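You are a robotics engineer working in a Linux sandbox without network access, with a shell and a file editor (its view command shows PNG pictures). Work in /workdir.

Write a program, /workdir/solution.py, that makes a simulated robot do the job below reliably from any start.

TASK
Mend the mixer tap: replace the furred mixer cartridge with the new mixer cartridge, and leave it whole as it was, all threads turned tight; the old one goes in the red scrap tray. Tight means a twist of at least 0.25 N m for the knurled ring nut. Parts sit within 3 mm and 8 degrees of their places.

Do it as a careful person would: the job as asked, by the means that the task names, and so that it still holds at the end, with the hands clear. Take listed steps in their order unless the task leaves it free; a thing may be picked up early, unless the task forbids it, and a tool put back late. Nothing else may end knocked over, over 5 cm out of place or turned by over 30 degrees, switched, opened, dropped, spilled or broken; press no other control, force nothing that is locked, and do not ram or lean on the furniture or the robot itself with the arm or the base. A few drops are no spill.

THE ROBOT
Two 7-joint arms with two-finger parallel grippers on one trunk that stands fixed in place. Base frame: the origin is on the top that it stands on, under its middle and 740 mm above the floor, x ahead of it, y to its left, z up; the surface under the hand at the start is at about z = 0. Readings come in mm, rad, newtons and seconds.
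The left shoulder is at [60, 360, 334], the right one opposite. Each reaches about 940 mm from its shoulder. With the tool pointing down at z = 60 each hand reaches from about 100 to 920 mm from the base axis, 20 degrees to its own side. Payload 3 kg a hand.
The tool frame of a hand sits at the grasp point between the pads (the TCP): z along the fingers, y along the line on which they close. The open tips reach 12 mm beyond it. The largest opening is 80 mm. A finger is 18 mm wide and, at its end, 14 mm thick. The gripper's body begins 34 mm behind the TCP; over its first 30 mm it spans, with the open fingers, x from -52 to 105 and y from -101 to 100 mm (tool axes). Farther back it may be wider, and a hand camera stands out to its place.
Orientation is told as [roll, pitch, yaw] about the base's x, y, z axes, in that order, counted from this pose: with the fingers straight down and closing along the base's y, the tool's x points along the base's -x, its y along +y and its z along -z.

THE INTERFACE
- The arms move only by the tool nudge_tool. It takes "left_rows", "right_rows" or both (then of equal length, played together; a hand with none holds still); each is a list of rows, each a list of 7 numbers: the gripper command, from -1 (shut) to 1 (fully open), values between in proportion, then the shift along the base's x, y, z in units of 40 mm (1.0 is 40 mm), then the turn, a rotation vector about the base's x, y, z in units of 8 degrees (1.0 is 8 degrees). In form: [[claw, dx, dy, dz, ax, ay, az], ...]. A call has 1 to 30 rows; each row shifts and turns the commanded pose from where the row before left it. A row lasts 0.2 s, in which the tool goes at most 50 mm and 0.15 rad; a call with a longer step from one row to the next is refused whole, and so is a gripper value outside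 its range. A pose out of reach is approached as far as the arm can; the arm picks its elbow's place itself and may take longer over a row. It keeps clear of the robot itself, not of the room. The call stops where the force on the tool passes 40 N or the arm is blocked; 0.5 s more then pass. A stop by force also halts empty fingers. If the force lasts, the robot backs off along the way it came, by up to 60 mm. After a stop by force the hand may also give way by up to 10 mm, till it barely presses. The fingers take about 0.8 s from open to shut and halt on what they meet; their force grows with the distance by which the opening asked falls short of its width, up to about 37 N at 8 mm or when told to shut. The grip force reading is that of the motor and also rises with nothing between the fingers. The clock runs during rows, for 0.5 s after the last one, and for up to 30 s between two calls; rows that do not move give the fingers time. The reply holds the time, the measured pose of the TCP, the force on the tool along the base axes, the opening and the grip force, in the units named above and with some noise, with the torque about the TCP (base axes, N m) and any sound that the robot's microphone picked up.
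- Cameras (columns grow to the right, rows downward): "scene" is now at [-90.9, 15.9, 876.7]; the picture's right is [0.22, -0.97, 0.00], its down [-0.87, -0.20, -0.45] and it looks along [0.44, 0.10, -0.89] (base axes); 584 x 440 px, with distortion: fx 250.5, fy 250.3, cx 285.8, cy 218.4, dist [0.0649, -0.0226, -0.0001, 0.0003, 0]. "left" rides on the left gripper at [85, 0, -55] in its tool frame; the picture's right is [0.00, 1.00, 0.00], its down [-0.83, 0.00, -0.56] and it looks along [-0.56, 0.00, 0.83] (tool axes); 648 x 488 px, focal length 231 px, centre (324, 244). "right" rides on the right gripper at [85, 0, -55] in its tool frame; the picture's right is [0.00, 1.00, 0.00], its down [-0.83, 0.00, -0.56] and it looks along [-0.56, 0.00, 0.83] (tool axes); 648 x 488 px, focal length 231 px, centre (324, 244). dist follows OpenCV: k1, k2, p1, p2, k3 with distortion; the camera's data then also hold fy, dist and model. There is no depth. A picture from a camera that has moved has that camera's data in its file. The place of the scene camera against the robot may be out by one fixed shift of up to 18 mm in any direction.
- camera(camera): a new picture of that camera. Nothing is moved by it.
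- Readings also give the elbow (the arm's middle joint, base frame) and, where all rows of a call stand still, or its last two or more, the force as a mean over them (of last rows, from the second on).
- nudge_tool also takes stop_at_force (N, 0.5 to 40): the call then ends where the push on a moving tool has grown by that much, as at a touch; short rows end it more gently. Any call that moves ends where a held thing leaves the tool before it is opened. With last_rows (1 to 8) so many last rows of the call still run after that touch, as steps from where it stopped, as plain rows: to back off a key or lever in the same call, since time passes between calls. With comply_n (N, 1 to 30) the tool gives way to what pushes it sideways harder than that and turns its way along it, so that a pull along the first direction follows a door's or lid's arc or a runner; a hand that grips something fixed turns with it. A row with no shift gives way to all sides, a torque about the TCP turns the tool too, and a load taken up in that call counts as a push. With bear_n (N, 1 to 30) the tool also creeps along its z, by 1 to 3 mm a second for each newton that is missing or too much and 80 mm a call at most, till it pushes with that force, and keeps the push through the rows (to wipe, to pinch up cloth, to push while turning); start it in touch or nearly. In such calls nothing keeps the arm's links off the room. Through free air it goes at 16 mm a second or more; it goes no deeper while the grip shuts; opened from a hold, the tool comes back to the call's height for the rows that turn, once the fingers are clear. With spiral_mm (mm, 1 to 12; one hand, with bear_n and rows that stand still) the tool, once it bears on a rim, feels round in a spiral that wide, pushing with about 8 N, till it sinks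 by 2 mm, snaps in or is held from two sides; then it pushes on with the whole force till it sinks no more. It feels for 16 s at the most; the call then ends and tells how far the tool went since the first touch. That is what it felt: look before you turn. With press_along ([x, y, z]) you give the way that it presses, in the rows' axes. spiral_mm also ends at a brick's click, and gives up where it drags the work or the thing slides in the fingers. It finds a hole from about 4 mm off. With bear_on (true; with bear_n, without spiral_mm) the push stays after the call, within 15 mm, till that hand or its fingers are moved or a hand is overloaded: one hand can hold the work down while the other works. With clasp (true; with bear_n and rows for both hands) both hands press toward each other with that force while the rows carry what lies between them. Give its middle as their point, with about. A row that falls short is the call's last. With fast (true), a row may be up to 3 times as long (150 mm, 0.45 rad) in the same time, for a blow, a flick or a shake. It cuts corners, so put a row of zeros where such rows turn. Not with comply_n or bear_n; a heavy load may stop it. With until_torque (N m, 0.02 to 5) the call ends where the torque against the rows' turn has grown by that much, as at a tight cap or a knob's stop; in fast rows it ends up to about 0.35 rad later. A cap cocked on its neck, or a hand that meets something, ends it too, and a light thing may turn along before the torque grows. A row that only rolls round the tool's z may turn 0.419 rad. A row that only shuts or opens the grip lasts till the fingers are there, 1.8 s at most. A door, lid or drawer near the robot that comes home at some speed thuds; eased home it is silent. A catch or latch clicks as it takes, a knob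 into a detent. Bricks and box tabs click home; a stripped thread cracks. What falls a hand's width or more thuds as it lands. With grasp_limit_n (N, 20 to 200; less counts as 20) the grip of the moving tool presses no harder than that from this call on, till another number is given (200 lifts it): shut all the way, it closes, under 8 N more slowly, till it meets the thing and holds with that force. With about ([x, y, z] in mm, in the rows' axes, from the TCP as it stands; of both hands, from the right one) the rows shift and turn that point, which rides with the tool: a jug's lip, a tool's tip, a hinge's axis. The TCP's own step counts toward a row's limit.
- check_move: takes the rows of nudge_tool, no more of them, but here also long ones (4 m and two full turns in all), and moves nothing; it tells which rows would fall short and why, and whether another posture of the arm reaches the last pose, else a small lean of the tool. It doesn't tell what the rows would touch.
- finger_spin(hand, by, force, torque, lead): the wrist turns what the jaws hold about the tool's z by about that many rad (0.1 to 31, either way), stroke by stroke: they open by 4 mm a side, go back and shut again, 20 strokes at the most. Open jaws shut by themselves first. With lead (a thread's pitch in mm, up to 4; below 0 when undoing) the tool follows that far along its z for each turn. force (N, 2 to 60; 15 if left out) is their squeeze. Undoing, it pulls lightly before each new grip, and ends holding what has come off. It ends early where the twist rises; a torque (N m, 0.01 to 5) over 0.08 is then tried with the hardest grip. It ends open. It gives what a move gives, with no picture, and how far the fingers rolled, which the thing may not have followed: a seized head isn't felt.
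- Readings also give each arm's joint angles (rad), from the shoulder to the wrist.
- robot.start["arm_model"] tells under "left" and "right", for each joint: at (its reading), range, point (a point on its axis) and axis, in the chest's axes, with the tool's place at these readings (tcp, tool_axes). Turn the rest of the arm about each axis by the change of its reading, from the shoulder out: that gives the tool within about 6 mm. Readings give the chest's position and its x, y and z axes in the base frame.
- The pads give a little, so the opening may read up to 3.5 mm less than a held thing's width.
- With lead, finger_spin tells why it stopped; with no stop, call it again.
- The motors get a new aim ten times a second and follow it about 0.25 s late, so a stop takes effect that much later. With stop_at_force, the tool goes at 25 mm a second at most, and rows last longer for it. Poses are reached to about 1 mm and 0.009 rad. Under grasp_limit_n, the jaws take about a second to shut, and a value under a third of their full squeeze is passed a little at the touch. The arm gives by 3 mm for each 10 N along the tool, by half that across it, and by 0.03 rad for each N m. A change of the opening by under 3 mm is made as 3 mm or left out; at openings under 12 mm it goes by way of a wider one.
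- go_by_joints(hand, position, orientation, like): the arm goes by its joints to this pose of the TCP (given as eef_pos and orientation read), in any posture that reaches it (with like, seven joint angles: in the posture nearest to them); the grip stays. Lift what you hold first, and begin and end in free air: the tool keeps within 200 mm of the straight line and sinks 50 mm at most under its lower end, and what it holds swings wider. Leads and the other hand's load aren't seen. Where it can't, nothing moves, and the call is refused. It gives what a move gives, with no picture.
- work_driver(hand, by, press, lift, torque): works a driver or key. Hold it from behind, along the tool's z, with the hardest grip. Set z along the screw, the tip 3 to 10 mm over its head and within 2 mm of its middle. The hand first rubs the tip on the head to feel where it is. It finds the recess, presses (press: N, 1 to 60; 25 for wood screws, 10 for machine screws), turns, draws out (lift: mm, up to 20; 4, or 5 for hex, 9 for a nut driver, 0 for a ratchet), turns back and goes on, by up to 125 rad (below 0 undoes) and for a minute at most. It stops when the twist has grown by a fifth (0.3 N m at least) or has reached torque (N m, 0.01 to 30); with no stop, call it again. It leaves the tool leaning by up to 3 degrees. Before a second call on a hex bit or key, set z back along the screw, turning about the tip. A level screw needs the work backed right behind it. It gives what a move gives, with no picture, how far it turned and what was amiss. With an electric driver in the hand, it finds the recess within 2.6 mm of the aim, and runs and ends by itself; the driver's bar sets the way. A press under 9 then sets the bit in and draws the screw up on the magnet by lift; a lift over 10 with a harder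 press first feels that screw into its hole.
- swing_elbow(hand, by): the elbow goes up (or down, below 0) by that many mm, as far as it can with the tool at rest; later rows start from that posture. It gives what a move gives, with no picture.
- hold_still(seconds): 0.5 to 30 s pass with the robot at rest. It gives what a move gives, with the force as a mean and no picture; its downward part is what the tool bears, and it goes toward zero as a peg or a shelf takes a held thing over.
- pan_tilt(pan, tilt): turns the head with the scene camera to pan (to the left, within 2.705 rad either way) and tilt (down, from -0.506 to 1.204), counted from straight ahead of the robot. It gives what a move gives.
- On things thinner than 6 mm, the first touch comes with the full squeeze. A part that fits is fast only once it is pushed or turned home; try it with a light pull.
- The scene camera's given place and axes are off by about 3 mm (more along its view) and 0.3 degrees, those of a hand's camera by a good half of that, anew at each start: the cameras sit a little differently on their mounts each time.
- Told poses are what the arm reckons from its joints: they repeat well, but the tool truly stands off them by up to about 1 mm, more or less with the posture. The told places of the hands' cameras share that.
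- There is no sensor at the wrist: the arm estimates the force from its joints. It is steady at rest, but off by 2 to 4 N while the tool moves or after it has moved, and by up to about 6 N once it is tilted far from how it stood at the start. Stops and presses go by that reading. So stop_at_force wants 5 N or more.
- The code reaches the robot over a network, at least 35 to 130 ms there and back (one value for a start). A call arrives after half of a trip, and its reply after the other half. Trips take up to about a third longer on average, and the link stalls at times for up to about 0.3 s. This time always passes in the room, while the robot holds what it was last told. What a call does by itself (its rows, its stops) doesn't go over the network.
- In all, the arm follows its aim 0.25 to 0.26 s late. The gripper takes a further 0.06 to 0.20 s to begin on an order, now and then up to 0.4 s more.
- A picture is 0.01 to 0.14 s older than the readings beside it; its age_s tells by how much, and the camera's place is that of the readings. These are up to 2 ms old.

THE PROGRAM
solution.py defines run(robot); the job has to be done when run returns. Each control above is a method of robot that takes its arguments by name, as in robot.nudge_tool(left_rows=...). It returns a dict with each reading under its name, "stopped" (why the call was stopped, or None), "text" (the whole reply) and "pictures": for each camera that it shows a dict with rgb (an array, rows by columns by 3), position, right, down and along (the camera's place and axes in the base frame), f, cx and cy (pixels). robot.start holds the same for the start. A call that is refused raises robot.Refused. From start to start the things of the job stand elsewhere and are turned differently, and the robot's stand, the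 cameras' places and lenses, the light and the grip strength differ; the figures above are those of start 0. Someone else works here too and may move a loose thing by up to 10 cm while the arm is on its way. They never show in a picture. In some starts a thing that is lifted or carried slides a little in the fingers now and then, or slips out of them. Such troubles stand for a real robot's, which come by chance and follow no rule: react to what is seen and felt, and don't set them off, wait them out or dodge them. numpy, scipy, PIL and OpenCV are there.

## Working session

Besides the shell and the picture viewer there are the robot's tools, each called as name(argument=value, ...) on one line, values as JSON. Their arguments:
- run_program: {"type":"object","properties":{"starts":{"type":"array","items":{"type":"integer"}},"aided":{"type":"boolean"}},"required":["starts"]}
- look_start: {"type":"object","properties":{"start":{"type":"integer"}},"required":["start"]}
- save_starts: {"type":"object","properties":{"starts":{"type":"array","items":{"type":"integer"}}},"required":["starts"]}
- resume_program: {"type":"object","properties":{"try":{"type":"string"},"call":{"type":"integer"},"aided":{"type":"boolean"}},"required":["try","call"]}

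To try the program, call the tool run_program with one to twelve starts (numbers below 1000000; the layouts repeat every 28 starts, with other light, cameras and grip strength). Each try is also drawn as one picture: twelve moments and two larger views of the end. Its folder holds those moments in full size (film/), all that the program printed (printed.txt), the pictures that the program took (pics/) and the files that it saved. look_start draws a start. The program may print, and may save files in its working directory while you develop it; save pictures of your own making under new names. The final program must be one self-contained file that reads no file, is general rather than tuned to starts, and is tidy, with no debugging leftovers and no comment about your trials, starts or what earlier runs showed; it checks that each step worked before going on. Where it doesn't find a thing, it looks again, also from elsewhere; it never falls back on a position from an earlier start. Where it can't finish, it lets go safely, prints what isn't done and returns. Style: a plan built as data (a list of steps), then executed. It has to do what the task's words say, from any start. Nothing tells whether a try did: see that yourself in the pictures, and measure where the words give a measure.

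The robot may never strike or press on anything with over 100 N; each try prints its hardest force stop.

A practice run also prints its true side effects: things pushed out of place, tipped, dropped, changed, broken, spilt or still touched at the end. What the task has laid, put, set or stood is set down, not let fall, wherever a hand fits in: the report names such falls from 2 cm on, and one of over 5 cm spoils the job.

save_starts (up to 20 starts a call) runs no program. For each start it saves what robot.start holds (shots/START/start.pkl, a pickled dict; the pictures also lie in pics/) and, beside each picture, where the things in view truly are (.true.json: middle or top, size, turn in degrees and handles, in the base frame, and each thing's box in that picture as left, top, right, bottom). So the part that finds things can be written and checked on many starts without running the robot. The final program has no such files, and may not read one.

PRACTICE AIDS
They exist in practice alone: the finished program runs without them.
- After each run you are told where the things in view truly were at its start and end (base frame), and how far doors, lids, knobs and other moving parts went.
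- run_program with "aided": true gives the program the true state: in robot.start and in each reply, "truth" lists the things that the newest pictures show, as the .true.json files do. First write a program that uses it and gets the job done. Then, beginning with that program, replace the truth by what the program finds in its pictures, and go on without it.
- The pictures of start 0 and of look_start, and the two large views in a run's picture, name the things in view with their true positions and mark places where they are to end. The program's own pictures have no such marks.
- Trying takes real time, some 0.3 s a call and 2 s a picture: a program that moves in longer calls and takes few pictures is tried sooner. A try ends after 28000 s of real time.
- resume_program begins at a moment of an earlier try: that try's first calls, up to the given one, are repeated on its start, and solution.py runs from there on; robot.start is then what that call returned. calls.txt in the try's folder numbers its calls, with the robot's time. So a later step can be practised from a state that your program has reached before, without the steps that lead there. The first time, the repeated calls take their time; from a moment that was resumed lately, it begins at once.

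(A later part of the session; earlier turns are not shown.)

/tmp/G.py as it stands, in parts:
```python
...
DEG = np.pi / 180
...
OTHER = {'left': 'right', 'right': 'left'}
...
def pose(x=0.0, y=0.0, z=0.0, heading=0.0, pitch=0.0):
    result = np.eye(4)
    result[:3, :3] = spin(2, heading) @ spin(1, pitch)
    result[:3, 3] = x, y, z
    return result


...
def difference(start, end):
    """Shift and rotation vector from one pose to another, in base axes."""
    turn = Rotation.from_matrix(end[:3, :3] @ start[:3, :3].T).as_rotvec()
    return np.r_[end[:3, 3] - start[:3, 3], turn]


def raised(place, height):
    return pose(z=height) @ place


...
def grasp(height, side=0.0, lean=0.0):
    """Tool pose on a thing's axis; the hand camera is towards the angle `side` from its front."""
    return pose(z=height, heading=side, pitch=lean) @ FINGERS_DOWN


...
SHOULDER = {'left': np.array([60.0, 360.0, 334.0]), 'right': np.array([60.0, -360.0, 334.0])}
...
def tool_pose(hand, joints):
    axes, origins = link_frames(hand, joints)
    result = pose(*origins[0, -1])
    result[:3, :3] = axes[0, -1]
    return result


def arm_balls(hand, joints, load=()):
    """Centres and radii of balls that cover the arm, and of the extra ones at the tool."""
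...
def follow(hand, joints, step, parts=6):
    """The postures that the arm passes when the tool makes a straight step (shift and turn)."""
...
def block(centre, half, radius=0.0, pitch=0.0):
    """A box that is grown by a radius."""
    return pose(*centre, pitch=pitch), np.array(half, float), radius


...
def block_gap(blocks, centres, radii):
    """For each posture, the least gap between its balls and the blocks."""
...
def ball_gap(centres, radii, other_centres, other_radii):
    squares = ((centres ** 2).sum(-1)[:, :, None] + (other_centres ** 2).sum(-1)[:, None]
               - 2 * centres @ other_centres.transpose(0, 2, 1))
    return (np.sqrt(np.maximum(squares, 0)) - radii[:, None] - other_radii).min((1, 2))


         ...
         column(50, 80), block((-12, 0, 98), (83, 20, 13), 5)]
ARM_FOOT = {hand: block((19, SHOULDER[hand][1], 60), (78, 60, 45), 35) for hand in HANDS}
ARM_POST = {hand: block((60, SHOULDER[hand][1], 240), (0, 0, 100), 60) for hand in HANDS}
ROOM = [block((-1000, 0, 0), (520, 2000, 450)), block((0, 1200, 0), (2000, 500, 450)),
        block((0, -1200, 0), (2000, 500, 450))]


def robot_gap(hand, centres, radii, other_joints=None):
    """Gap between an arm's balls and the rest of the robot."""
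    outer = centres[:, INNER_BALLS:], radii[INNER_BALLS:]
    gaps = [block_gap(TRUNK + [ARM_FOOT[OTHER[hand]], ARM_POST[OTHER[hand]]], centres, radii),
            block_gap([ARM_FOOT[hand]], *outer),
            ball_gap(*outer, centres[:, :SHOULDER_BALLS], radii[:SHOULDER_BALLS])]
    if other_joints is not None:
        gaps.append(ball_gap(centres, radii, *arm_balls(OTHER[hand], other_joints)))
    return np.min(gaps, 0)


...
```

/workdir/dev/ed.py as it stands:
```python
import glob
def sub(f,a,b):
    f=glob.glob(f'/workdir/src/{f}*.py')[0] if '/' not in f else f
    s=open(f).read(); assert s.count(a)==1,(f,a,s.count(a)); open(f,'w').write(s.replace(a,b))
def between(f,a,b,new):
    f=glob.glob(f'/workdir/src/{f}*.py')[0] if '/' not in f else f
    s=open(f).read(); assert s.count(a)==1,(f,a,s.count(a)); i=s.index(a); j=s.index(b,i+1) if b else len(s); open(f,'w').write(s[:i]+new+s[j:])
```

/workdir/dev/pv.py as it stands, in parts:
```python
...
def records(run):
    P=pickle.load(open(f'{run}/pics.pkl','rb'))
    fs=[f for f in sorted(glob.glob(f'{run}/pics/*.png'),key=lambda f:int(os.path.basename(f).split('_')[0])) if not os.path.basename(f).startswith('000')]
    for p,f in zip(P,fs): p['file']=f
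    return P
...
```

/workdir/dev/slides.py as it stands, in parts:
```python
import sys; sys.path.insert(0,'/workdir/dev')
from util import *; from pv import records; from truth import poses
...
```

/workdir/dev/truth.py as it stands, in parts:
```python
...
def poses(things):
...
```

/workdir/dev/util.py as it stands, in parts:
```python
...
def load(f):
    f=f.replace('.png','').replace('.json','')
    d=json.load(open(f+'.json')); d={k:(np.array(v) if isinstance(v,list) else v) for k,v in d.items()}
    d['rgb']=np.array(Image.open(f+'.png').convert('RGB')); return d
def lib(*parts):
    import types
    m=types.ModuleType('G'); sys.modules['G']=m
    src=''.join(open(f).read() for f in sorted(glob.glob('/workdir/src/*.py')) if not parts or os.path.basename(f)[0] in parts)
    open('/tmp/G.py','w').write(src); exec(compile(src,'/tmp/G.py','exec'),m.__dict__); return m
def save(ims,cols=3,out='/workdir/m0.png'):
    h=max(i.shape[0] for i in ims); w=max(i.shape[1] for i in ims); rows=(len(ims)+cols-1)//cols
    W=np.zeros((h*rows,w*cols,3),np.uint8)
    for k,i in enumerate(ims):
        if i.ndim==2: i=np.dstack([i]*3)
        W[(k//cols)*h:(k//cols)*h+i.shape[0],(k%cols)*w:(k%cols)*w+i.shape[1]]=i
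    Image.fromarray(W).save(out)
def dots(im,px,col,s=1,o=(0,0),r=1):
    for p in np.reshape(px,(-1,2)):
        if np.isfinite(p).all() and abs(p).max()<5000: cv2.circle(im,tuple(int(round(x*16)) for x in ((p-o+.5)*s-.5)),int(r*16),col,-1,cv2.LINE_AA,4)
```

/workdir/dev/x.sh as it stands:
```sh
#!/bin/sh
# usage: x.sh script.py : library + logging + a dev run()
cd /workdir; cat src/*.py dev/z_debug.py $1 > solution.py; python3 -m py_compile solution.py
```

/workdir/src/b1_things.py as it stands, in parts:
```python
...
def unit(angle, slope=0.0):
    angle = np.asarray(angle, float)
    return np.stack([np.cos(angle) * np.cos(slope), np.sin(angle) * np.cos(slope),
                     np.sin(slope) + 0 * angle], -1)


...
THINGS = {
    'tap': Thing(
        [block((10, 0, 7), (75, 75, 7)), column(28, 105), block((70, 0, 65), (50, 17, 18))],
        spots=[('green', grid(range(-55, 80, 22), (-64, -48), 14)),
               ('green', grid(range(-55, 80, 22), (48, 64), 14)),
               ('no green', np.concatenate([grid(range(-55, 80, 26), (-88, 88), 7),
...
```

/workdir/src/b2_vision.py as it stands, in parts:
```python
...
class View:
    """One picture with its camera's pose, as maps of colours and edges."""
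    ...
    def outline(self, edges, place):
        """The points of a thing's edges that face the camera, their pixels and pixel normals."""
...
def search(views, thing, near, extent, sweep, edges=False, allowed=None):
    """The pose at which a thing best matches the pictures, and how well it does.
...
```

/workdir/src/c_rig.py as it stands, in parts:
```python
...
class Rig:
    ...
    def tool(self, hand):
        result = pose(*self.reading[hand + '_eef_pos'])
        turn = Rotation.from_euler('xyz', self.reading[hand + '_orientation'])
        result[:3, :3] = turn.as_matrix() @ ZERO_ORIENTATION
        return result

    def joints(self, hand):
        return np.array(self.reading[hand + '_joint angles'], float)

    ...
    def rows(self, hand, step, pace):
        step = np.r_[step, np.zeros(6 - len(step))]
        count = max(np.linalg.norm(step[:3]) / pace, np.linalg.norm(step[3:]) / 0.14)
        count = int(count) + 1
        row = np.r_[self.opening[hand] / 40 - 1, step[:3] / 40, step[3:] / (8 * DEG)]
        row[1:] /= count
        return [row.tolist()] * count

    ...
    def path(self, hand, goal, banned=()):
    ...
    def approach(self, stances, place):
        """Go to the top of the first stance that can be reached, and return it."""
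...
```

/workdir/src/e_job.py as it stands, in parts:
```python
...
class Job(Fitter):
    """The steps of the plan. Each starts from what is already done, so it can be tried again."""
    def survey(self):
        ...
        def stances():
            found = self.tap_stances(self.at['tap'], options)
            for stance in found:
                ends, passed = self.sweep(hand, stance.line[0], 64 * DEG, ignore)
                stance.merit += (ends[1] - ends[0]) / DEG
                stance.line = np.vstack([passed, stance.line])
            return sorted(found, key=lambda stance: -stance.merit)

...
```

run_program(starts=[7], aided=true)

```text
start 7: the program crashed; ended at 28 s after 14 calls; force stops 1, the hardest at 40 N; side effects: none; picture: runs/026_start7/film.png
truly, at the start (base frame, mm): mixer tap middle [120.0, 180.0, 53.0], turned -88.0 degrees; new mixer cartridge middle [256.0, 405.0, 44.0], turned -79.0 degrees; tap lever middle [119.0, 180.0, 150.0], turned -88.0 degrees; chrome shroud middle [147.0, 181.0, 109.0], turned -88.0 degrees; red scrap tray top [202.0, -49.0, 4.0], turned -61.0 degrees; leaflet middle [477.0, 200.0, 133.0], turned -96.0 degrees; grey spares tray middle [258.0, 405.0, 6.0], turned -79.0 degrees
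truly, at the end (base frame, mm): mixer tap middle [120.0, 180.0, 53.0], turned -88.0 degrees; new mixer cartridge middle [203.0, 400.0, 22.0], turned -126.0 degrees; tap lever middle [119.0, 180.0, 150.0], turned -88.0 degrees; chrome shroud middle [147.0, 181.0, 109.0], turned -88.0 degrees; furred mixer cartridge middle [145.0, 181.0, 115.0], turned -88.0 degrees; red scrap tray top [202.0, -49.0, 4.0], turned -61.0 degrees; leaflet middle [368.0, 261.0, 133.0], turned -82.0 degrees; grey spares tray middle [180.0, 429.0, 6.0], turned -83.0 degrees; red scrap tray middle [202.0, -49.0, 15.0], turned -61.0 degrees
Traceback (most recent call last):
  File "solution.py", line 1666, in run
    st = job.approach(job.stances(place, [('right', grasp(67, s * DEG), 0) for s in range(0, 360, 30)], 110), place)
  File "solution.py", line 1632, in new
    t = _time.process_time(); r = old(self, *a, **k)
                                  ~~~^^^^^^^^^^^^^^^
  File "solution.py", line 967, in approach
    self.travel(hand, stance.line[-1])
    ~~~~~~~~~~~^^^^^^^^^^^^^^^^^^^^^^^
  File "solution.py", line 946, in travel
    if not self.glide(hand, *leg):
           ~~~~~~~~~~^^^^^^^^^^^^
  File "solution.py", line 926, in glide
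    return self.glide(hand, start, middle) and self.glide(hand, middle, end)
                                               ~~~~~~~~~~^^^^^^^^^^^^^^^^^^^
  File "solution.py", line 926, in glide
    return self.glide(hand, start, middle) and self.glide(hand, middle, end)
                                               ~~~~~~~~~~^^^^^^^^^^^^^^^^^^^
  File "solution.py", line 926, in glide
    return self.glide(hand, start, middle) and self.glide(hand, middle, end)
                                               ~~~~~~~~~~^^^^^^^^^^^^^^^^^^^
  File "solution.py", line 931, in glide
    raise Failure(f'the {hand} arm was stopped on its way: {self.reading["stopped"]}')
<run_path>.Failure: the right arm was stopped on its way: stopped (right hand): the force on the tool passed its limit at 40 N (the readings are from after the stop); the commanded pose is now the measured one
```

```bash
cd /workdir && cat > dev/p1.py <<'E'

def run(robot):
    job = Job(robot)
    job.survey()
    place = pose(260, 330, 4)
    st = job.approach(job.stances(place, [('right', grasp(67, s * DEG), 0) for s in range(0, 360, 30)], 110), place)
    for d in ([0, 0, -110], [-150, 0, -110]):
        r = robot.check_move(right_rows=job.rows('right', d, 20))
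        print({k: v for k, v in r.items() if 'right' not in k and 'left' not in k})
    r = robot.check_move(right_rows=[[1, -4, 0, -2, 0, 0, 0]]); print(r['text'])
E
dev/x.sh dev/p1.py
```

```text
(no output)
```

run_program(starts=[7], aided=true)

```text
start 7: the program ran to its end; ended at 34 s after 18 calls; force stops 0; side effects: none; picture: runs/027_start7/film.png
truly, at the start (base frame, mm): mixer tap middle [120.0, 180.0, 53.0], turned -88.0 degrees; new mixer cartridge middle [256.0, 405.0, 44.0], turned -79.0 degrees; tap lever middle [119.0, 180.0, 150.0], turned -88.0 degrees; chrome shroud middle [147.0, 181.0, 109.0], turned -88.0 degrees; red scrap tray top [202.0, -49.0, 4.0], turned -61.0 degrees; leaflet middle [477.0, 200.0, 133.0], turned -96.0 degrees; grey spares tray middle [258.0, 405.0, 6.0], turned -79.0 degrees
truly, at the end (base frame, mm): mixer tap middle [120.0, 180.0, 53.0], turned -88.0 degrees; new mixer cartridge middle [256.0, 405.0, 44.0], turned -79.0 degrees; tap lever middle [119.0, 180.0, 150.0], turned -88.0 degrees; chrome shroud middle [147.0, 181.0, 109.0], turned -88.0 degrees; red scrap tray top [202.0, -49.0, 4.0], turned -61.0 degrees; grey spares tray middle [258.0, 405.0, 6.0], turned -79.0 degrees; leaflet middle [477.0, 200.0, 133.0], turned -96.0 degrees; red scrap tray middle [202.0, -49.0, 15.0], turned -61.0 degrees
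5.0, 105.0], 'yaw': -88.0, 'tilt': 0, 'foot_top_z': [0.0, 105.0]}, {'name': 'new mixer cartridge', 'centre': [256.0, 405.0, 44.0], 'size': [35.0, 38.0, 79.0], 'yaw': -79.0, 'tilt': 0, 'foot_top_z': [4.0, 83.0]}, {'name': 'tap lever', 'centre': [119.0, 180.0, 150.0], 'size': [48.0, 104.0, 36.0], 'yaw': -88.0, 'tilt': 3, 'foot_top_z': [130.0, 170.0]}, {'name': 'chrome shroud', 'centre': [147.0, 181.0, 109.0], 'size': [55.0, 55.0, 31.0], 'yaw': -88.0, 'tilt': 0, 'foot_top_z': [93.0, 124.0]}, {'name': 'red scrap tray', 'top': [202.0, -49.0, 4.0], 'size': [118.0, 118.0], 'yaw': -61.0}, {'name': 'grey spares tray', 'centre': [258.0, 405.0, 6.0], 'size': [110.0, 110.0, 12.0], 'yaw': -79.0, 'tilt': 0, 'foot_top_z': [0.0, 12.0]}, {'name': 'leaflet', 'centre': [477.0, 200.0, 133.0], 'size': [420.0, 193.0, 265.0], 'yaw': -96.0, 'tilt': 0, 'foot_top_z': [0.0, 265.0]}, {'name': 'red scrap tray', 'centre': [202.0, -49.0, 15.0], 'size': [130.0, 130.0, 30.0], 'yaw': -61.0, 'tilt': 0, 'foot_top_z': [0.0, 30.0]}], 'pictures': {}}
{'stopped': None, 'text': 'right hand would fall short: row 4, 5, 6, 7, 8, 9, 10 (row 4: the arm would meet the other arm; short by 7.0 mm and 0.0 rad; no clear posture reaches the last pose from here)', 'truth': [{'name': 'mixer tap', 'centre': [120.0, 180.0, 53.0], 'size': [150.0, 185.0, 105.0], 'yaw': -88.0, 'tilt': 0, 'foot_top_z': [0.0, 105.0]}, {'name': 'new mixer cartridge', 'centre': [256.0, 405.0, 44.0], 'size': [35.0, 38.0, 79.0], 'yaw': -79.0, 'tilt': 0, 'foot_top_z': [4.0, 83.0]}, {'name': 'tap lever', 'centre': [119.0, 180.0, 150.0], 'size': [48.0, 104.0, 36.0], 'yaw': -88.0, 'tilt': 3, 'foot_top_z': [130.0, 170.0]}, {'name': 'chrome shroud', 'centre': [147.0, 181.0, 109.0], 'size': [55.0, 55.0, 31.0], 'yaw': -88.0, 'tilt': 0, 'foot_top_z': [93.0, 124.0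]}, {'name': 'red scrap tray', 'top': [202.0, -49.0, 4.0], 'size': [118.0, 118.0], 'yaw': -61.0}, {'name': 'grey spares tray', 'centre': [258.0, 405.0, 6.0], 'size': [110.0, 110.0, 12.0], 'yaw': -79.0, 'tilt': 0, 'foot_top_z': [0.0, 12.0]}, {'name': 'leaflet', 'centre': [477.0, 200.0, 133.0], 'size': [420.0, 193.0, 265.0], 'yaw': -96.0, 'tilt': 0, 'foot_top_z': [0.0, 265.0]}, {'name': 'red scrap tray', 'centre': [202.0, -49.0, 15.0], 'size': [130.0, 130.0, 30.0], 'yaw': -61.0, 'tilt': 0, 'foot_top_z': [0.0, 30.0]}], 'pictures': {}}
right hand would fall short: row 1 (row 1: the arm would meet the other arm; short by 130.0 mm and 0.0 rad; no clear posture reaches the last pose from here)
```

```bash
cd /workdir && cat > dev/p1.py <<'E'

def run(robot):
    import re, pickle
    job = Job(robot)
    job.survey()
    place = pose(260, 100, 160)
    st = job.approach(job.stances(place, [('right', grasp(67, s * DEG), 0) for s in (60,)], 110), place)
    out = []
    here = job.tool('right'); q = job.joints('right')
    for z in (15, 70, 130, 220):
        for az in (-130, -100, -70, -40, -10, 20):
            for side in (-30, 15, 60, 105, 150):
                a = pose(*(np.array([60, 360, z]) + 330 * unit(az * DEG))) @ grasp(0, side * DEG)
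                if az < -80: a = pose(*(np.array([60, 360, z]) + 330 * unit(-60 * DEG))) @ grasp(0, side * DEG)
                b = pose(*(np.array([60, 360, z]) + 60 * unit(az * DEG))) @ grasp(0, side * DEG)
                if az < -80: b = pose(*(np.array([60, 360, z]) + 260 * unit(az * DEG) * (1, .6, 1))) @ grasp(0, side * DEG)
                rows = [[1, *(d / ([40] * 3 + [8 * DEG] * 3))] for d in (difference(here, a), difference(a, b))]
                text = robot.r.check_move(right_rows=rows)['text'] if hasattr(robot, 'r') else robot.check_move(right_rows=rows)['text']
                out.append((z, az, side, a, b, text))
    pickle.dump((q, job.joints('left'), out), open('probe.pkl', 'wb'))
E
dev/x.sh dev/p1.py
```

```text
(no output)
```

run_program(starts=[7])

```text
start 7: the program crashed; ended at 28 s after 12 calls; force stops 0; side effects: none; picture: runs/028_start7/film.png
truly, at the start (base frame, mm): mixer tap middle [120.0, 180.0, 53.0], turned -88.0 degrees; new mixer cartridge middle [256.0, 405.0, 44.0], turned -79.0 degrees; tap lever middle [119.0, 180.0, 150.0], turned -88.0 degrees; chrome shroud middle [147.0, 181.0, 109.0], turned -88.0 degrees; red scrap tray top [202.0, -49.0, 4.0], turned -61.0 degrees; leaflet middle [477.0, 200.0, 133.0], turned -96.0 degrees; grey spares tray middle [258.0, 405.0, 6.0], turned -79.0 degrees
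truly, at the end (base frame, mm): mixer tap middle [120.0, 180.0, 53.0], turned -88.0 degrees; new mixer cartridge middle [256.0, 405.0, 44.0], turned -79.0 degrees; tap lever middle [119.0, 180.0, 150.0], turned -88.0 degrees; chrome shroud middle [147.0, 181.0, 109.0], turned -88.0 degrees; red scrap tray top [202.0, -49.0, 4.0], turned -61.0 degrees; leaflet middle [477.0, 200.0, 133.0], turned -96.0 degrees; red scrap tray middle [202.0, -49.0, 15.0], turned -61.0 degrees
Traceback (most recent call last):
  File "solution.py", line 1675, in run
    text = robot.r.check_move(right_rows=rows)['text'] if hasattr(robot, 'r') else robot.check_move(right_rows=rows)['text']
           ^^^^^^^^^^^^^^^^^^
AttributeError: 'function' object has no attribute 'check_move'
```

```bash
cd /workdir && sed -i "s/text = robot.r.check_move.*/text = robot.check_move(right_rows=rows)['text']/" dev/p1.py && dev/x.sh dev/p1.py
```

```text
(no output)
```

run_program(starts=[7], aided=true)

```text
start 7: the program ran to its end; ended at 41 s after 132 calls; force stops 0; side effects: none; picture: runs/029_start7/film.png
truly, at the start (base frame, mm): mixer tap middle [120.0, 180.0, 53.0], turned -88.0 degrees; new mixer cartridge middle [256.0, 405.0, 44.0], turned -79.0 degrees; tap lever middle [119.0, 180.0, 150.0], turned -88.0 degrees; chrome shroud middle [147.0, 181.0, 109.0], turned -88.0 degrees; red scrap tray top [202.0, -49.0, 4.0], turned -61.0 degrees; leaflet middle [477.0, 200.0, 133.0], turned -96.0 degrees; grey spares tray middle [258.0, 405.0, 6.0], turned -79.0 degrees
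truly, at the end (base frame, mm): mixer tap middle [120.0, 180.0, 53.0], turned -88.0 degrees; new mixer cartridge middle [256.0, 405.0, 44.0], turned -79.0 degrees; tap lever middle [119.0, 180.0, 150.0], turned -88.0 degrees; chrome shroud middle [147.0, 181.0, 109.0], turned -88.0 degrees; red scrap tray top [202.0, -49.0, 4.0], turned -61.0 degrees; leaflet middle [477.0, 200.0, 133.0], turned -96.0 degrees; red scrap tray middle [202.0, -49.0, 15.0], turned -61.0 degrees
```

```bash
cd /workdir && cat > dev/t30.py <<'E'
import sys,re; sys.path.insert(0,'/workdir/dev')
from util import *
G=lib('a'); np.set_printoptions(precision=0,suppress=True,linewidth=200)
q,ql,out=pickle.load(open('runs/029_start7/probe.pkl','rb'))
import collections
print(collections.Counter(re.sub(r'[\d.]+','N',o[5]) for o in out).most_common(8))
D=[]
for z,az,side,a,b,text in out:
    m=re.search(r'row 2 \(row 2: the arm would meet the other arm; short by ([\d.]+) mm',text)
    if not m or 'row 1' in text: continue
    d=G.difference(a,b); L=np.linalg.norm(d[:3]); s=1-float(m[1])/L
    qa=G.follow('right',q,G.difference(G.tool_pose('right',q),a),12)[-1]; qb=G.follow('right',qa,d*s,10)[-1]
    C,R=G.arm_balls('right',qb,[(0,sd*(40+o),zz,r) for sd in (1,-1) for o,zz,r in ((7,2,12),(22,-20,16))])
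    gs=[[G.block_gap([B],C[:,k:k+1],R[k:k+1])[0] for k in range(len(R))] for B in (G.ARM_FOOT['left'],G.ARM_POST['left'])]
    g2=G.ball_gap(C,R,*G.arm_balls('left',ql))[0]
    D.append((z,az,side,qb)); 
    if side in(-30,60,150) and az in (-70,-10,20): print(z,az,side,G.tool_pose('right',qb)[:3,3],'foot %.0f b%d post %.0f b%d arm %.0f'%(min(gs[0]),np.argmin(gs[0]),min(gs[1]),np.argmin(gs[1]),g2))
pickle.dump((D,ql),open('data/keepout.pkl','wb')); print(len(D))
E
python3 dev/t30.py
```

```text
[("right hand would fall short: row N (row N: the arm would meet the robot's body; short by N mm and N rad; no clear posture reaches the last pose from here)", 36), ('right hand would fall short: row N (row N: the arm would meet the other arm; short by N mm and N rad; no clear posture reaches the last pose from here)', 26), ('right hand would fall short: row N, N (row N: joint N at its end (N is at the shoulder); short by N mm and N rad; no clear posture reaches the last pose from here)', 12), ('right hand would fall short: row N, N (row N: the arm is stretched; short by N mm and N rad; no clear posture reaches the last pose from here)', 10), ('right hand would fall short: row N, N (row N: the arm would meet the other arm; short by N mm and N rad; no clear posture reaches the last pose from here)', 6), ('right hand would fall short: row N (row N: the arm would meet the other arm; short by N mm and N rad; no clear posture reaches the last pose from here; it does with the tool turned by [N, N, N] rad about the base axes)', 5), ("right hand would fall short: row N (row N: the arm would meet the robot's body; short by N mm and N rad; no clear posture reaches the last pose from here; it does with the tool turned by [N, N, N] rad about the base axes)", 4), ('right hand would fall short: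 row N (row N: joint N, N at its end (N is at the shoulder); short by N mm and N rad; no clear posture reaches the last pose from here)', 4)]
70 -10 -30 [237. 329.  70.] foot 49 b36 post 35 b25 arm 17
130 -70 60 [114. 212. 130.] foot 22 b49 post 20 b32 arm 24
130 -10 -30 [252. 326. 130.] foot 84 b48 post 44 b25 arm 25
130 -10 60 [244. 328. 130.] foot 53 b50 post 29 b32 arm 18
220 -70 -30 [115. 210. 220.] foot 83 b49 post 33 b32 arm 27
220 -70 60 [114. 212. 220.] foot 83 b49 post 20 b32 arm 20
220 -10 -30 [252. 326. 220.] foot 127 b47 post 67 b25 arm 16
220 -10 60 [289. 320. 220.] foot 142 b49 post 74 b32 arm 16
36
```

```bash
cd /workdir && cat > dev/t30.py <<'E'
import sys,re; sys.path.insert(0,'/workdir/dev')
from util import *
G=lib('a'); np.set_printoptions(precision=0,suppress=True,linewidth=200)
q,ql,out=pickle.load(open('runs/029_start7/probe.pkl','rb'))
D=[]
def show(tag,qb,ql,w=40):
    C,R=G.arm_balls('right',qb,[(0,sd*(w+o),zz,r) for sd in (1,-1) for o,zz,r in ((7,2,12),(22,-20,16))])
    gs=[[G.block_gap(B,C[:,k:k+1],R[k:k+1])[0] for k in range(len(R))] for B in ([G.ARM_FOOT['left']],[G.ARM_POST['left']],G.TRUNK)]
    g2=G.ball_gap(C,R,*G.arm_balls('left',ql))[0]
    return f'{tag} {G.tool_pose("right",qb)[:3,3]} '+'f%.0f/%d p%.0f/%d t%.0f/%d a%.0f'%(*[x for g in gs for x in (min(g),np.argmin(g))],g2)
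L=[]
for z,az,side,a,b,text in out:
    m=re.search(r'row 2 \(row 2: the arm would meet the (other|robot).*?; short by ([\d.]+) mm',text)
    if not m or 'row 1' in text: continue
    d=G.difference(a,b); s=1-float(m[2])/np.linalg.norm(d[:3])
    qa=G.follow('right',q,G.difference(G.tool_pose('right',q),a),12)[-1]; qb=G.follow('right',qa,d*s,10)[-1]
    L.append(show(f'{m[1][0]} s{side}',qb,ql))
L.sort()
for i in range(0,len(L),2): print(' | '.join(x.ljust(58) for x in L[i:i+2]))
E
python3 dev/t30.py
```

```text
o s-30 [  6. 184. 130.] f26/50 p22/32 t-23/24 a26          | o s-30 [ 37. 193. 220.] f84/49 p13/32 t2/24 a21           
o s-30 [ 39. 191. 130.] f20/50 p15/32 t1/24 a19            | o s-30 [115. 210. 220.] f83/49 p33/32 t68/24 a27          
o s-30 [173. 266. 130.] f41/44 p36/44 t114/23 a14          | o s-30 [189. 252. 220.] f112/47 p57/44 t124/23 a28        
o s-30 [237. 329.  70.] f49/36 p35/25 t129/15 a17          | o s-30 [252. 326. 130.] f84/48 p44/25 t144/15 a25         
o s-30 [252. 326. 220.] f127/47 p67/25 t156/15 a16         | o s105 [ 69. 172. 130.] f34/46 p20/46 t9/24 a22           
o s105 [117. 203. 220.] f109/47 p-3/46 t55/23 a15          | o s105 [122. 190. 130.] f27/46 p11/46 t54/24 a13          
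o s105 [172. 266. 130.] f12/49 p5/46 t118/23 a7            | o s105 [199. 243. 220.] f97/49 p36/46 t128/23 a9          
o s105 [244. 328. 130.] f47/50 p32/32 t171/15 a18          | o s105 [283. 321. 220.] f133/49 p71/32 t186/15 a30        
o s15 [ 29. 172. 220.] f93/49 p35/32 t-18/24 a19           | o s15 [ 55. 181. 220.] f88/49 p19/32 t5/24 a13            
o s15 [ 57. 180. 130.] f24/50 p20/32 t6/24 a24             | o s15 [-23. 198. 130.] f10/50 p44/32 t-29/23 a28          
o s15 [117. 202. 220.] f78/49 p3/32 t62/24 a15             | o s15 [119. 197. 130.] f11/50 p8/32 t58/24 a13            
o s15 [212. 232. 220.] f108/49 p53/32 t133/23 a18          | o s15 [237. 329.  70.] f57/44 p40/25 t140/15 a17          
o s15 [244. 328. 130.] f87/44 p43/25 t152/15 a18           | o s15 [263. 324. 220.] f144/49 p75/25 t166/15 a25         
o s60 [  3. 185. 220.] f98/49 p16/46 t-26/24 a10           | o s60 [ 16. 179. 130.] f35/46 p22/46 t-21/24 a24          
o s60 [ 28. 198. 220.] f91/49 p3/46 t-2/24 a9              | o s60 [ 39. 191. 130.] f29/46 p11/46 t-0/24 a13           
o s60 [114. 212. 130.] f22/49 p20/32 t60/24 a24            | o s60 [114. 212. 220.] f83/49 p20/32 t60/23 a20           
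o s60 [191. 250. 130.] f12/50 p8/32 t123/23 a12            | o s60 [209. 235. 220.] f93/49 p31/32 t131/23 a27          
o s60 [244. 328. 130.] f53/50 p29/32 t161/15 a18           | o s60 [289. 320. 220.] f142/49 p74/32 t180/15 a16         
r s-30 [ 14. 180. 220.] f91/49 p25/32 t-20/24 a24          | r s-30 [ 48. 163.  15.] f7/32 p53/32 t-18/24 a75          
r s-30 [ 48. 163.  70.] f14/37 p44/32 t-10/24 a52          | r s-30 [ 72. 170.  15.] f0/32 p52/32 t2/24 a75            
r s-30 [ 72. 170.  70.] f8/37 p43/32 t9/24 a51             | r s-30 [110. 223. 130.] f9/49 p21/32 t66/24 a25           
r s-30 [117. 203.  70.] f9/32 p40/32 t56/24 a47            | r s-30 [120. 196.  15.] f4/32 p55/32 t48/24 a70           
r s-30 [183. 257.  15.] f9/44 p50/29 t110/23 a51           | r s-30 [183. 257.  70.] f13/44 p49/44 t114/23 a33         
r s-30 [216. 333.  15.] f20/36 p23/25 t109/15 a20          | r s105 [ 57. 158. 220.] f122/46 p36/46 t-9/24 a27         
r s105 [ 65. 175. 220.] f113/47 p18/46 t5/24 a12           | r s105 [ 76. 149.  15.] f8/46 p60/46 t1/25 a86            
r s105 [ 76. 149.  70.] f12/46 p44/46 t5/25 a57            | r s105 [103. 151.  15.] f6/46 p59/46 t21/25 a86           
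r s105 [103. 151.  70.] f10/46 p43/46 t25/25 a56           | r s105 [134. 158.  15.] f1/46 p61/46 t47/25 a87           
r s105 [134. 158.  70.] f5/46 p45/46 t51/25 a58            | r s105 [203. 240.  15.] f19/32 p58/46 t127/25 a73         
r s105 [203. 240.  70.] f26/46 p42/46 t129/23 a55          | r s105 [256. 325.  15.] f21/32 p53/32 t162/15 a53         
r s105 [256. 325.  70.] f27/37 p44/32 t170/15 a36          | r s15 [ 57. 159.  15.] f4/32 p50/32 t-11/24 a72           
r s15 [ 68. 153.  70.] f16/37 p45/32 t1/25 a53             | r s15 [ 93. 157.  15.] f5/32 p50/32 t13/25 a73            
r s15 [ 93. 157.  70.] f11/37 p41/32 t20/24 a48            | r s15 [130. 166.  15.] f-2/32 p50/32 t46/25 a73           
r s15 [130. 166.  70.] f4/37 p41/32 t52/24 a49             | r s15 [181. 258. 130.] f28/49 p14/32 t118/23 a18          
r s15 [205. 239.  15.] f21/32 p52/32 t121/23 a75           | r s15 [205. 239.  70.] f30/32 p43/32 t125/23 a51          
r s15 [216. 333.  15.] f32/32 p28/25 t122/15 a20           | r s150 [ 46. 164.  15.] f6/36 p51/36 t-7/25 a74           
r s150 [ 72. 171.  15.] f-0/36 p51/36 t13/25 a74           | r s60 [ 57. 158.  15.] f7/46 p64/46 t-7/25 a90            
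r s60 [ 68. 153.  70.] f17/46 p57/46 t1/25 a69             | r s60 [ 72. 170.  15.] f-2/46 p59/46 t7/24 a83            
r s60 [ 72. 170.  70.] f2/46 p43/46 t10/24 a56             | r s60 [121. 193.  70.] f13/37 p38/32 t53/24 a46           
r s60 [122. 189.  15.] f7/32 p51/32 t50/24 a74             | r s60 [219. 226.  15.] f3/32 p53/32 t125/25 a76           
r s60 [219. 226.  70.] f9/37 p45/32 t134/23 a52            | r s60 [258. 325.  15.] f31/32 p52/32 t151/15 a55          
r s60 [258. 325.  70.] f37/37 p43/32 t159/15 a38          
```

```bash
cd /workdir && cat > dev/t31.py <<'E'
import sys,re; sys.path.insert(0,'/workdir/dev')
from util import *
G=lib('a'); np.set_printoptions(precision=0,suppress=True,linewidth=200)
def show(tag,qb,ql,w=40):
    C,R=G.arm_balls('right',qb,[(0,sd*(w+o),zz,r) for sd in (1,-1) for o,zz,r in ((7,2,12),(22,-20,16))])
    gs=[[G.block_gap(B,C[:,k:k+1],R[k:k+1])[0] for k in range(len(R))] for B in ([G.ARM_FOOT['left']],[G.ARM_POST['left']],G.TRUNK)]
    C2,R2=G.arm_balls('left',ql); D=np.linalg.norm(C[0][:,None]-C2[0],axis=-1)-R[:,None]-R2
    return f'{tag} {G.tool_pose("right",qb)[:3,3]} '+'f%.0f/%d p%.0f/%d t%.0f/%d a%.0f'%(*[x for g in gs for x in (min(g),np.argmin(g))],D.min())+str(np.unravel_index(D.argmin(),D.shape))
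for r in ['024_start0','025_start7','025_start15','025_start23']:
    s=pickle.load(open(f'runs/{r}/state1.pkl','rb'))['reading']
    print(show(r,np.array(s['right_joint angles']),np.array(s['left_joint angles']),s['right_grip_width']/2), np.array(s['left_joint angles'])*57.3)
E
python3 dev/t31.py
```

```text
024_start0 [212. 413. 141.] f72/47 p30/25 t151/16 a27(np.int64(25), np.int64(6)) [-143.   15.  -11.   40.    3.  126.  -48.]
025_start7 [256. 404. 101.] f38/42 p36/36 t165/15 a38(np.int64(36), np.int64(4)) [-144.   15.  -10.   39.    3.  126.  -47.]
025_start15 [245. 412. 129.] f41/42 p21/36 t118/15 a24(np.int64(36), np.int64(4)) [-134.  -26.   -3.   74.   -2.  132.  -43.]
025_start23 [220. 309.  47.] f26/32 p30/25 t94/15 a34(np.int64(25), np.int64(3)) [-124.  -12.   -5.   58.   -1.  134.  -45.]
```

```bash
cd /workdir && cat dev/t21.py; grep -h "moved [0-9][0-9][0-9.]" runs/02*/log.txt | grep -v "moved 1[0-9]\." | cut -c1-120 | head -20; grep -c . data/* | head -0; ls data | tr '\n' ' ' | cut -c1-400
```

```text
import sys; sys.path.insert(0,'/workdir/dev')
from util import *; from pv import records; from truth import poses
G=lib(); DEG=G.DEG
np.set_printoptions(precision=2,suppress=True,linewidth=200)
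def bar(hw,ht,r,slope,z0,tip):
    E=[]
    for a in np.arange(7.5,360,15)*DEG:
        y=np.sign(np.cos(a))*(hw-r)+r*np.cos(a); z=np.sign(np.sin(a))*(ht-r)+r*np.sin(a)
        E.append(G.ridge((26,y,z),(tip-r,y,z),[(0,np.cos(b),np.sin(b)) for b in (a-7.5*DEG,a+7.5*DEG)]))
        if np.cos(a)>0: E.append(G.ridge((tip-r+r*np.cos(a),r-hw,z),(tip-r+r*np.cos(a),hw-r,z),[(np.cos(b),0,np.sin(b)) for b in (a-7.5*DEG,a+7.5*DEG)]))
    E=np.concatenate(E)@G.spin(1,-slope*DEG).T; E[:,0,2]+=z0; return E
hub=[G.rim(21,27.8,(45,90)),G.rim(24,24.8,(0,45)),G.wall(24,2,23),G.rim(23.8,0.3,(0,-90))]+[G.rim(2.8,27.8,centre=(-4,y)) for y in (-8,8)]
D=[]
for run in ['023_start9','023_start12','023_start0','023_start20','022_start9','022_start0']:
    for p in records('runs/'+run):
        if p['cam']=='scene' or np.allclose(p['mount'],np.eye(4)): continue
        t=poses(p['truth']).get('lever')
        if t is None: continue
        v=G.View(load(p['file']),p['mount'])
        pl=p['tool']@p['in_hand'] if p['held']=='lever' else p['at'].get('lever')
        if pl is None: continue
        pl=G.pose(*pl[:3,3],t[3]); d=np.linalg.norm(v.frame[:3,3]-pl[:3,3])
        if d<230 and v.shows(v.project(G.carry(pl,np.array([[0,0,20.],[50,0,25]])))).all() and t[4]==0:
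            pl=G.fit_edges([v],np.concatenate(hub),pl,(2,2,2,0,0,0))[0]; D.append((v,pl,d,run,p['n']))
print(len(D))
def score(x):
    s=[]
    for v,pl,d,*_ in D:
        E=bar(*x); pts,found,n,clear=v.edge_matches(E,pl,2.5)
        miss=((v.project(G.carry(pl,pts))-found)*n).sum(1)
        s.append(np.mean(clear*np.exp(-(miss/1.0)**2)))
    return np.mean(s)
x=max((np.array([11,ht,1.5,sl,zt-ht-30*np.tan(sl*DEG),80.]) for ht in (2.5,4) for sl in (4,7,10,13) for zt in (22,23.5,25,26.5)),key=score); print(x,score(x)); st=np.array([.8,.8,.8,1,1,1.5]); best=score(x)
for it in range(8):
    imp=False
    for d in list(np.eye(6))+[np.array([0,0,0,1,-.9,0]),np.array([0,1,0,0,-.8,0])]:
        for sg in (1,-1):
            y=x+sg*d*st; s=score(y)
            if s>best: x,best,imp=y,s,True
    if not imp: st/=2
print(x,best)
E=np.concatenate(hub+[bar(*x)]); ims=[]
for v,pl,d,run,n in D:
    r=G.fit_edges([v],E,pl@G.pose(heading=3*DEG),(2,2,2,0,0,.1)); r0=G.fit_edges([v],G.THINGS['lever'].edges,pl@G.pose(heading=3*DEG),(2,2,2,0,0,.1))
    print(run,n,int(d),*[f'{G.wrap(G.heading_of(a[0])-G.heading_of(pl))/DEG:.1f} q{a[2]:.2f}' for a in (r,r0)],end=' | ')
    if d<140:
        im=np.ascontiguousarray((np.exp(v.light)/np.exp(v.light).max()*255).astype(np.uint8)); c=np.clip(v.project(G.carry(pl,np.array([[35,0,20.]])))[0].astype(int),120,v.size-120); o=c-120
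        im=cv2.resize(im[o[1]:o[1]+240,o[0]:o[0]+240],None,fx=2,fy=2); dots(im,v.outline(E,r[0])[1],(255,0,0),2,o,1); ims.append(np.ascontiguousarray(im[::-1,::-1]))
save(ims[::max(1,len(ims)//4)][:4],4)
    sight [228.5 63.9 0.0 h161.1 t0.0] moved 26.5 ERR tap: 0.5 0.9 0.0 0.1 tilt 0 0.5s
    sight [287.6 -115.5 0.0 h-2.7 t0.0] moved 27.0 ERR scrap tray: 8.6 -10.5 0.0 0.3 tilt 0 0.2s
    sight [267.8 320.2 3.6 h15.2 t0.0] moved 30.3 ERR new cartridge: -0.7 -0.2 -0.4 0.2 tilt 0 0.8s
    sight [228.8 131.3 0.0 h173.0 t0.0] moved 23.4 ERR tap: 1.5 -0.3 0.0 0.0 tilt 0 0.4s
    sight [244.2 -55.8 0.0 h7.2 t0.0] moved 27.1 ERR scrap tray: 10.2 -4.8 0.0 1.2 tilt 0 0.2s
    sight [271.6 361.4 4.2 h34.5 t0.0] moved 51.2 ERR new cartridge: 2.3 -0.3 0.2 3.5 tilt 0 0.8s
    sight [228.0 63.9 0.0 h161.3 t0.0] moved 28.0 ERR tap: 0.0 0.8 0.0 0.3 tilt 0 0.6s
    sight [260.4 291.1 3.3 h9.7 t0.0] moved 28.1 ERR new cartridge: -0.1 -0.2 -0.7 -1.3 tilt 0 0.8s
    sight [120.1 168.2 0.0 h152.1 t0.0] moved 22.9 ERR tap: 1.8 3.1 0.0 0.1 tilt 0 0.6s
    sight [220.8 408.1 4.0 h10.8 t0.0] moved 20.5 ERR new cartridge: 0.3 0.8 0.0 0.8 tilt 0 0.7s
    sight [-113.5 -175.1 4.0 h-41.4 t0.0] moved 21.7 ERR new cartridge: -1.4 -1.2 0.0 3.6 tilt 0 0.8s
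    sight [237.5 -52.0 0.0 h-2.7 t0.0] moved 20.1 ERR scrap tray: 3.5 -1.0 0.0 -8.7 tilt 0 0.2s
    sight [-120.7 -171.6 4.0 h-41.6 t0.0] moved 21.8 ERR new cartridge: -0.6 1.4 0.0 0.4 tilt 0 0.9s
    sight [610.4 -190.3 0.0 h0.0 t0.0] moved 70.1 ERR nut: 0.4 0.7 0.0 0.0 tilt 0 0.2s
    sight [214.7 312.7 4.0 h-9.9 t0.0] moved 21.9 ERR new cartridge: 0.2 1.0 0.0 -1.9 tilt 0 0.7s
keepout.pkl scene0.pkl scene1.pkl scene10.pkl scene11.pkl scene12.pkl scene13.pkl scene14.pkl scene15.pkl scene16.pkl scene17.pkl scene18.pkl scene19.pkl scene2.pkl scene20.pkl scene21.pkl scene22.pkl scene23.pkl scene24.pkl scene25.pkl scene26.pkl scene27.pkl scene3.pkl scene4.pkl scene5.pkl scene6.pkl scene7.pkl scene8.pkl scene9.pkl 
```

```bash
cd /workdir && cp -r src /tmp/src_v1 && python3 - <<'E'
import pickle,collections,re
q,ql,out=pickle.load(open('runs/029_start7/probe.pkl','rb'))
print({o[5] for o in out if 'fall short' not in o[5]})
E
cat > /tmp/e1.py <<'E'
import sys; sys.path.insert(0,'/workdir/dev')
from ed import *
sub('a_', "block((19, SHOULDER[hand][1], 60), (78, 60, 45), 35)", "block((33, SHOULDER[hand][1], 60), (92, 60, 45), 37)")
sub('a_', "def robot_gap(", "ARM_BERTH = 22.0  # the robot keeps its arms this much farther apart than from its body\n\n\ndef robot_gap(")
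sub('a_', "        block((0, -1200, 0), (2000, 500, 450))]\n\n\n", "        block((0, -1200, 0), (2000, 500, 450))]\n")
sub('a_', "*arm_balls(OTHER[hand], other_joints)))", "*arm_balls(OTHER[hand], other_joints)) - ARM_BERTH)")
E
python3 /tmp/e1.py
cat > dev/t32.py <<'E'
"""sight_held experiments on recorded pictures"""
import sys; sys.path.insert(0,'/workdir/dev')
from util import *; from pv import records; from truth import poses
G=lib(); DEG=G.DEG
np.set_printoptions(precision=1,suppress=True,linewidth=200)
D=[]
for run in sorted(glob.glob('runs/02[345]*')):
    if not os.path.exists(run+'/pics.pkl'): continue
    for p in records(run):
        if p['held'] and p['cam']!='scene' and p['truth']:
            t=poses(p['truth']).get(p['held'])
            if t is not None: D.append((run,p,t))
pickle.dump(D,open('data/held.pkl','wb'))
print(len(D))
ims=[]
for run,p,t in D:
    b=p['tool']@p['in_hand']; e=t[:3]-b[:3,3]
    if abs(e[2])>3:
        print(run[5:],p['n'],p['held'],e,t[4])
        if len(ims)<12:
            d=load(p['file']); v=G.View(d,p['mount']); o=np.array([174,170]); im=cv2.resize(d['rgb'][o[1]:o[1]+260,o[0]:o[0]+300],None,fx=1.3,fy=1.3)
            dots(im,v.outline(G.THINGS[p['held']].edges,G.raised(b,e[2]))[1],(255,0,0),1.3,o,1); ims.append(np.ascontiguousarray(im[::-1,::-1]))
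save(ims,4)
E
python3 dev/t32.py
```

```text
{'every row is in reach'}
232
023_start12 78 shroud [ 0.5 -0.7 -4.8] 0.0
023_start20 83 shroud [ 1.6  1.6 -4.9] 1.0
024_start17 80 shroud [ -0.7  -0.  -10.7] 1.0
024_start17 84 shroud [ -0.8   0.3 -11.3] 1.0
024_start2 265 nut [ -24.6  -32.3 -222.2] 175.0
024_start3 39 lever [ 212.9  169.2 -202.4] 90.0
025_start14 44 lever [  0.5  -0.1 -10.6] 6.0
025_start22 214 nut [-0.1  0.4 -9.2] 2.0
025_start22 216 nut [ 0.2 -0.1 -9.1] 2.0
```

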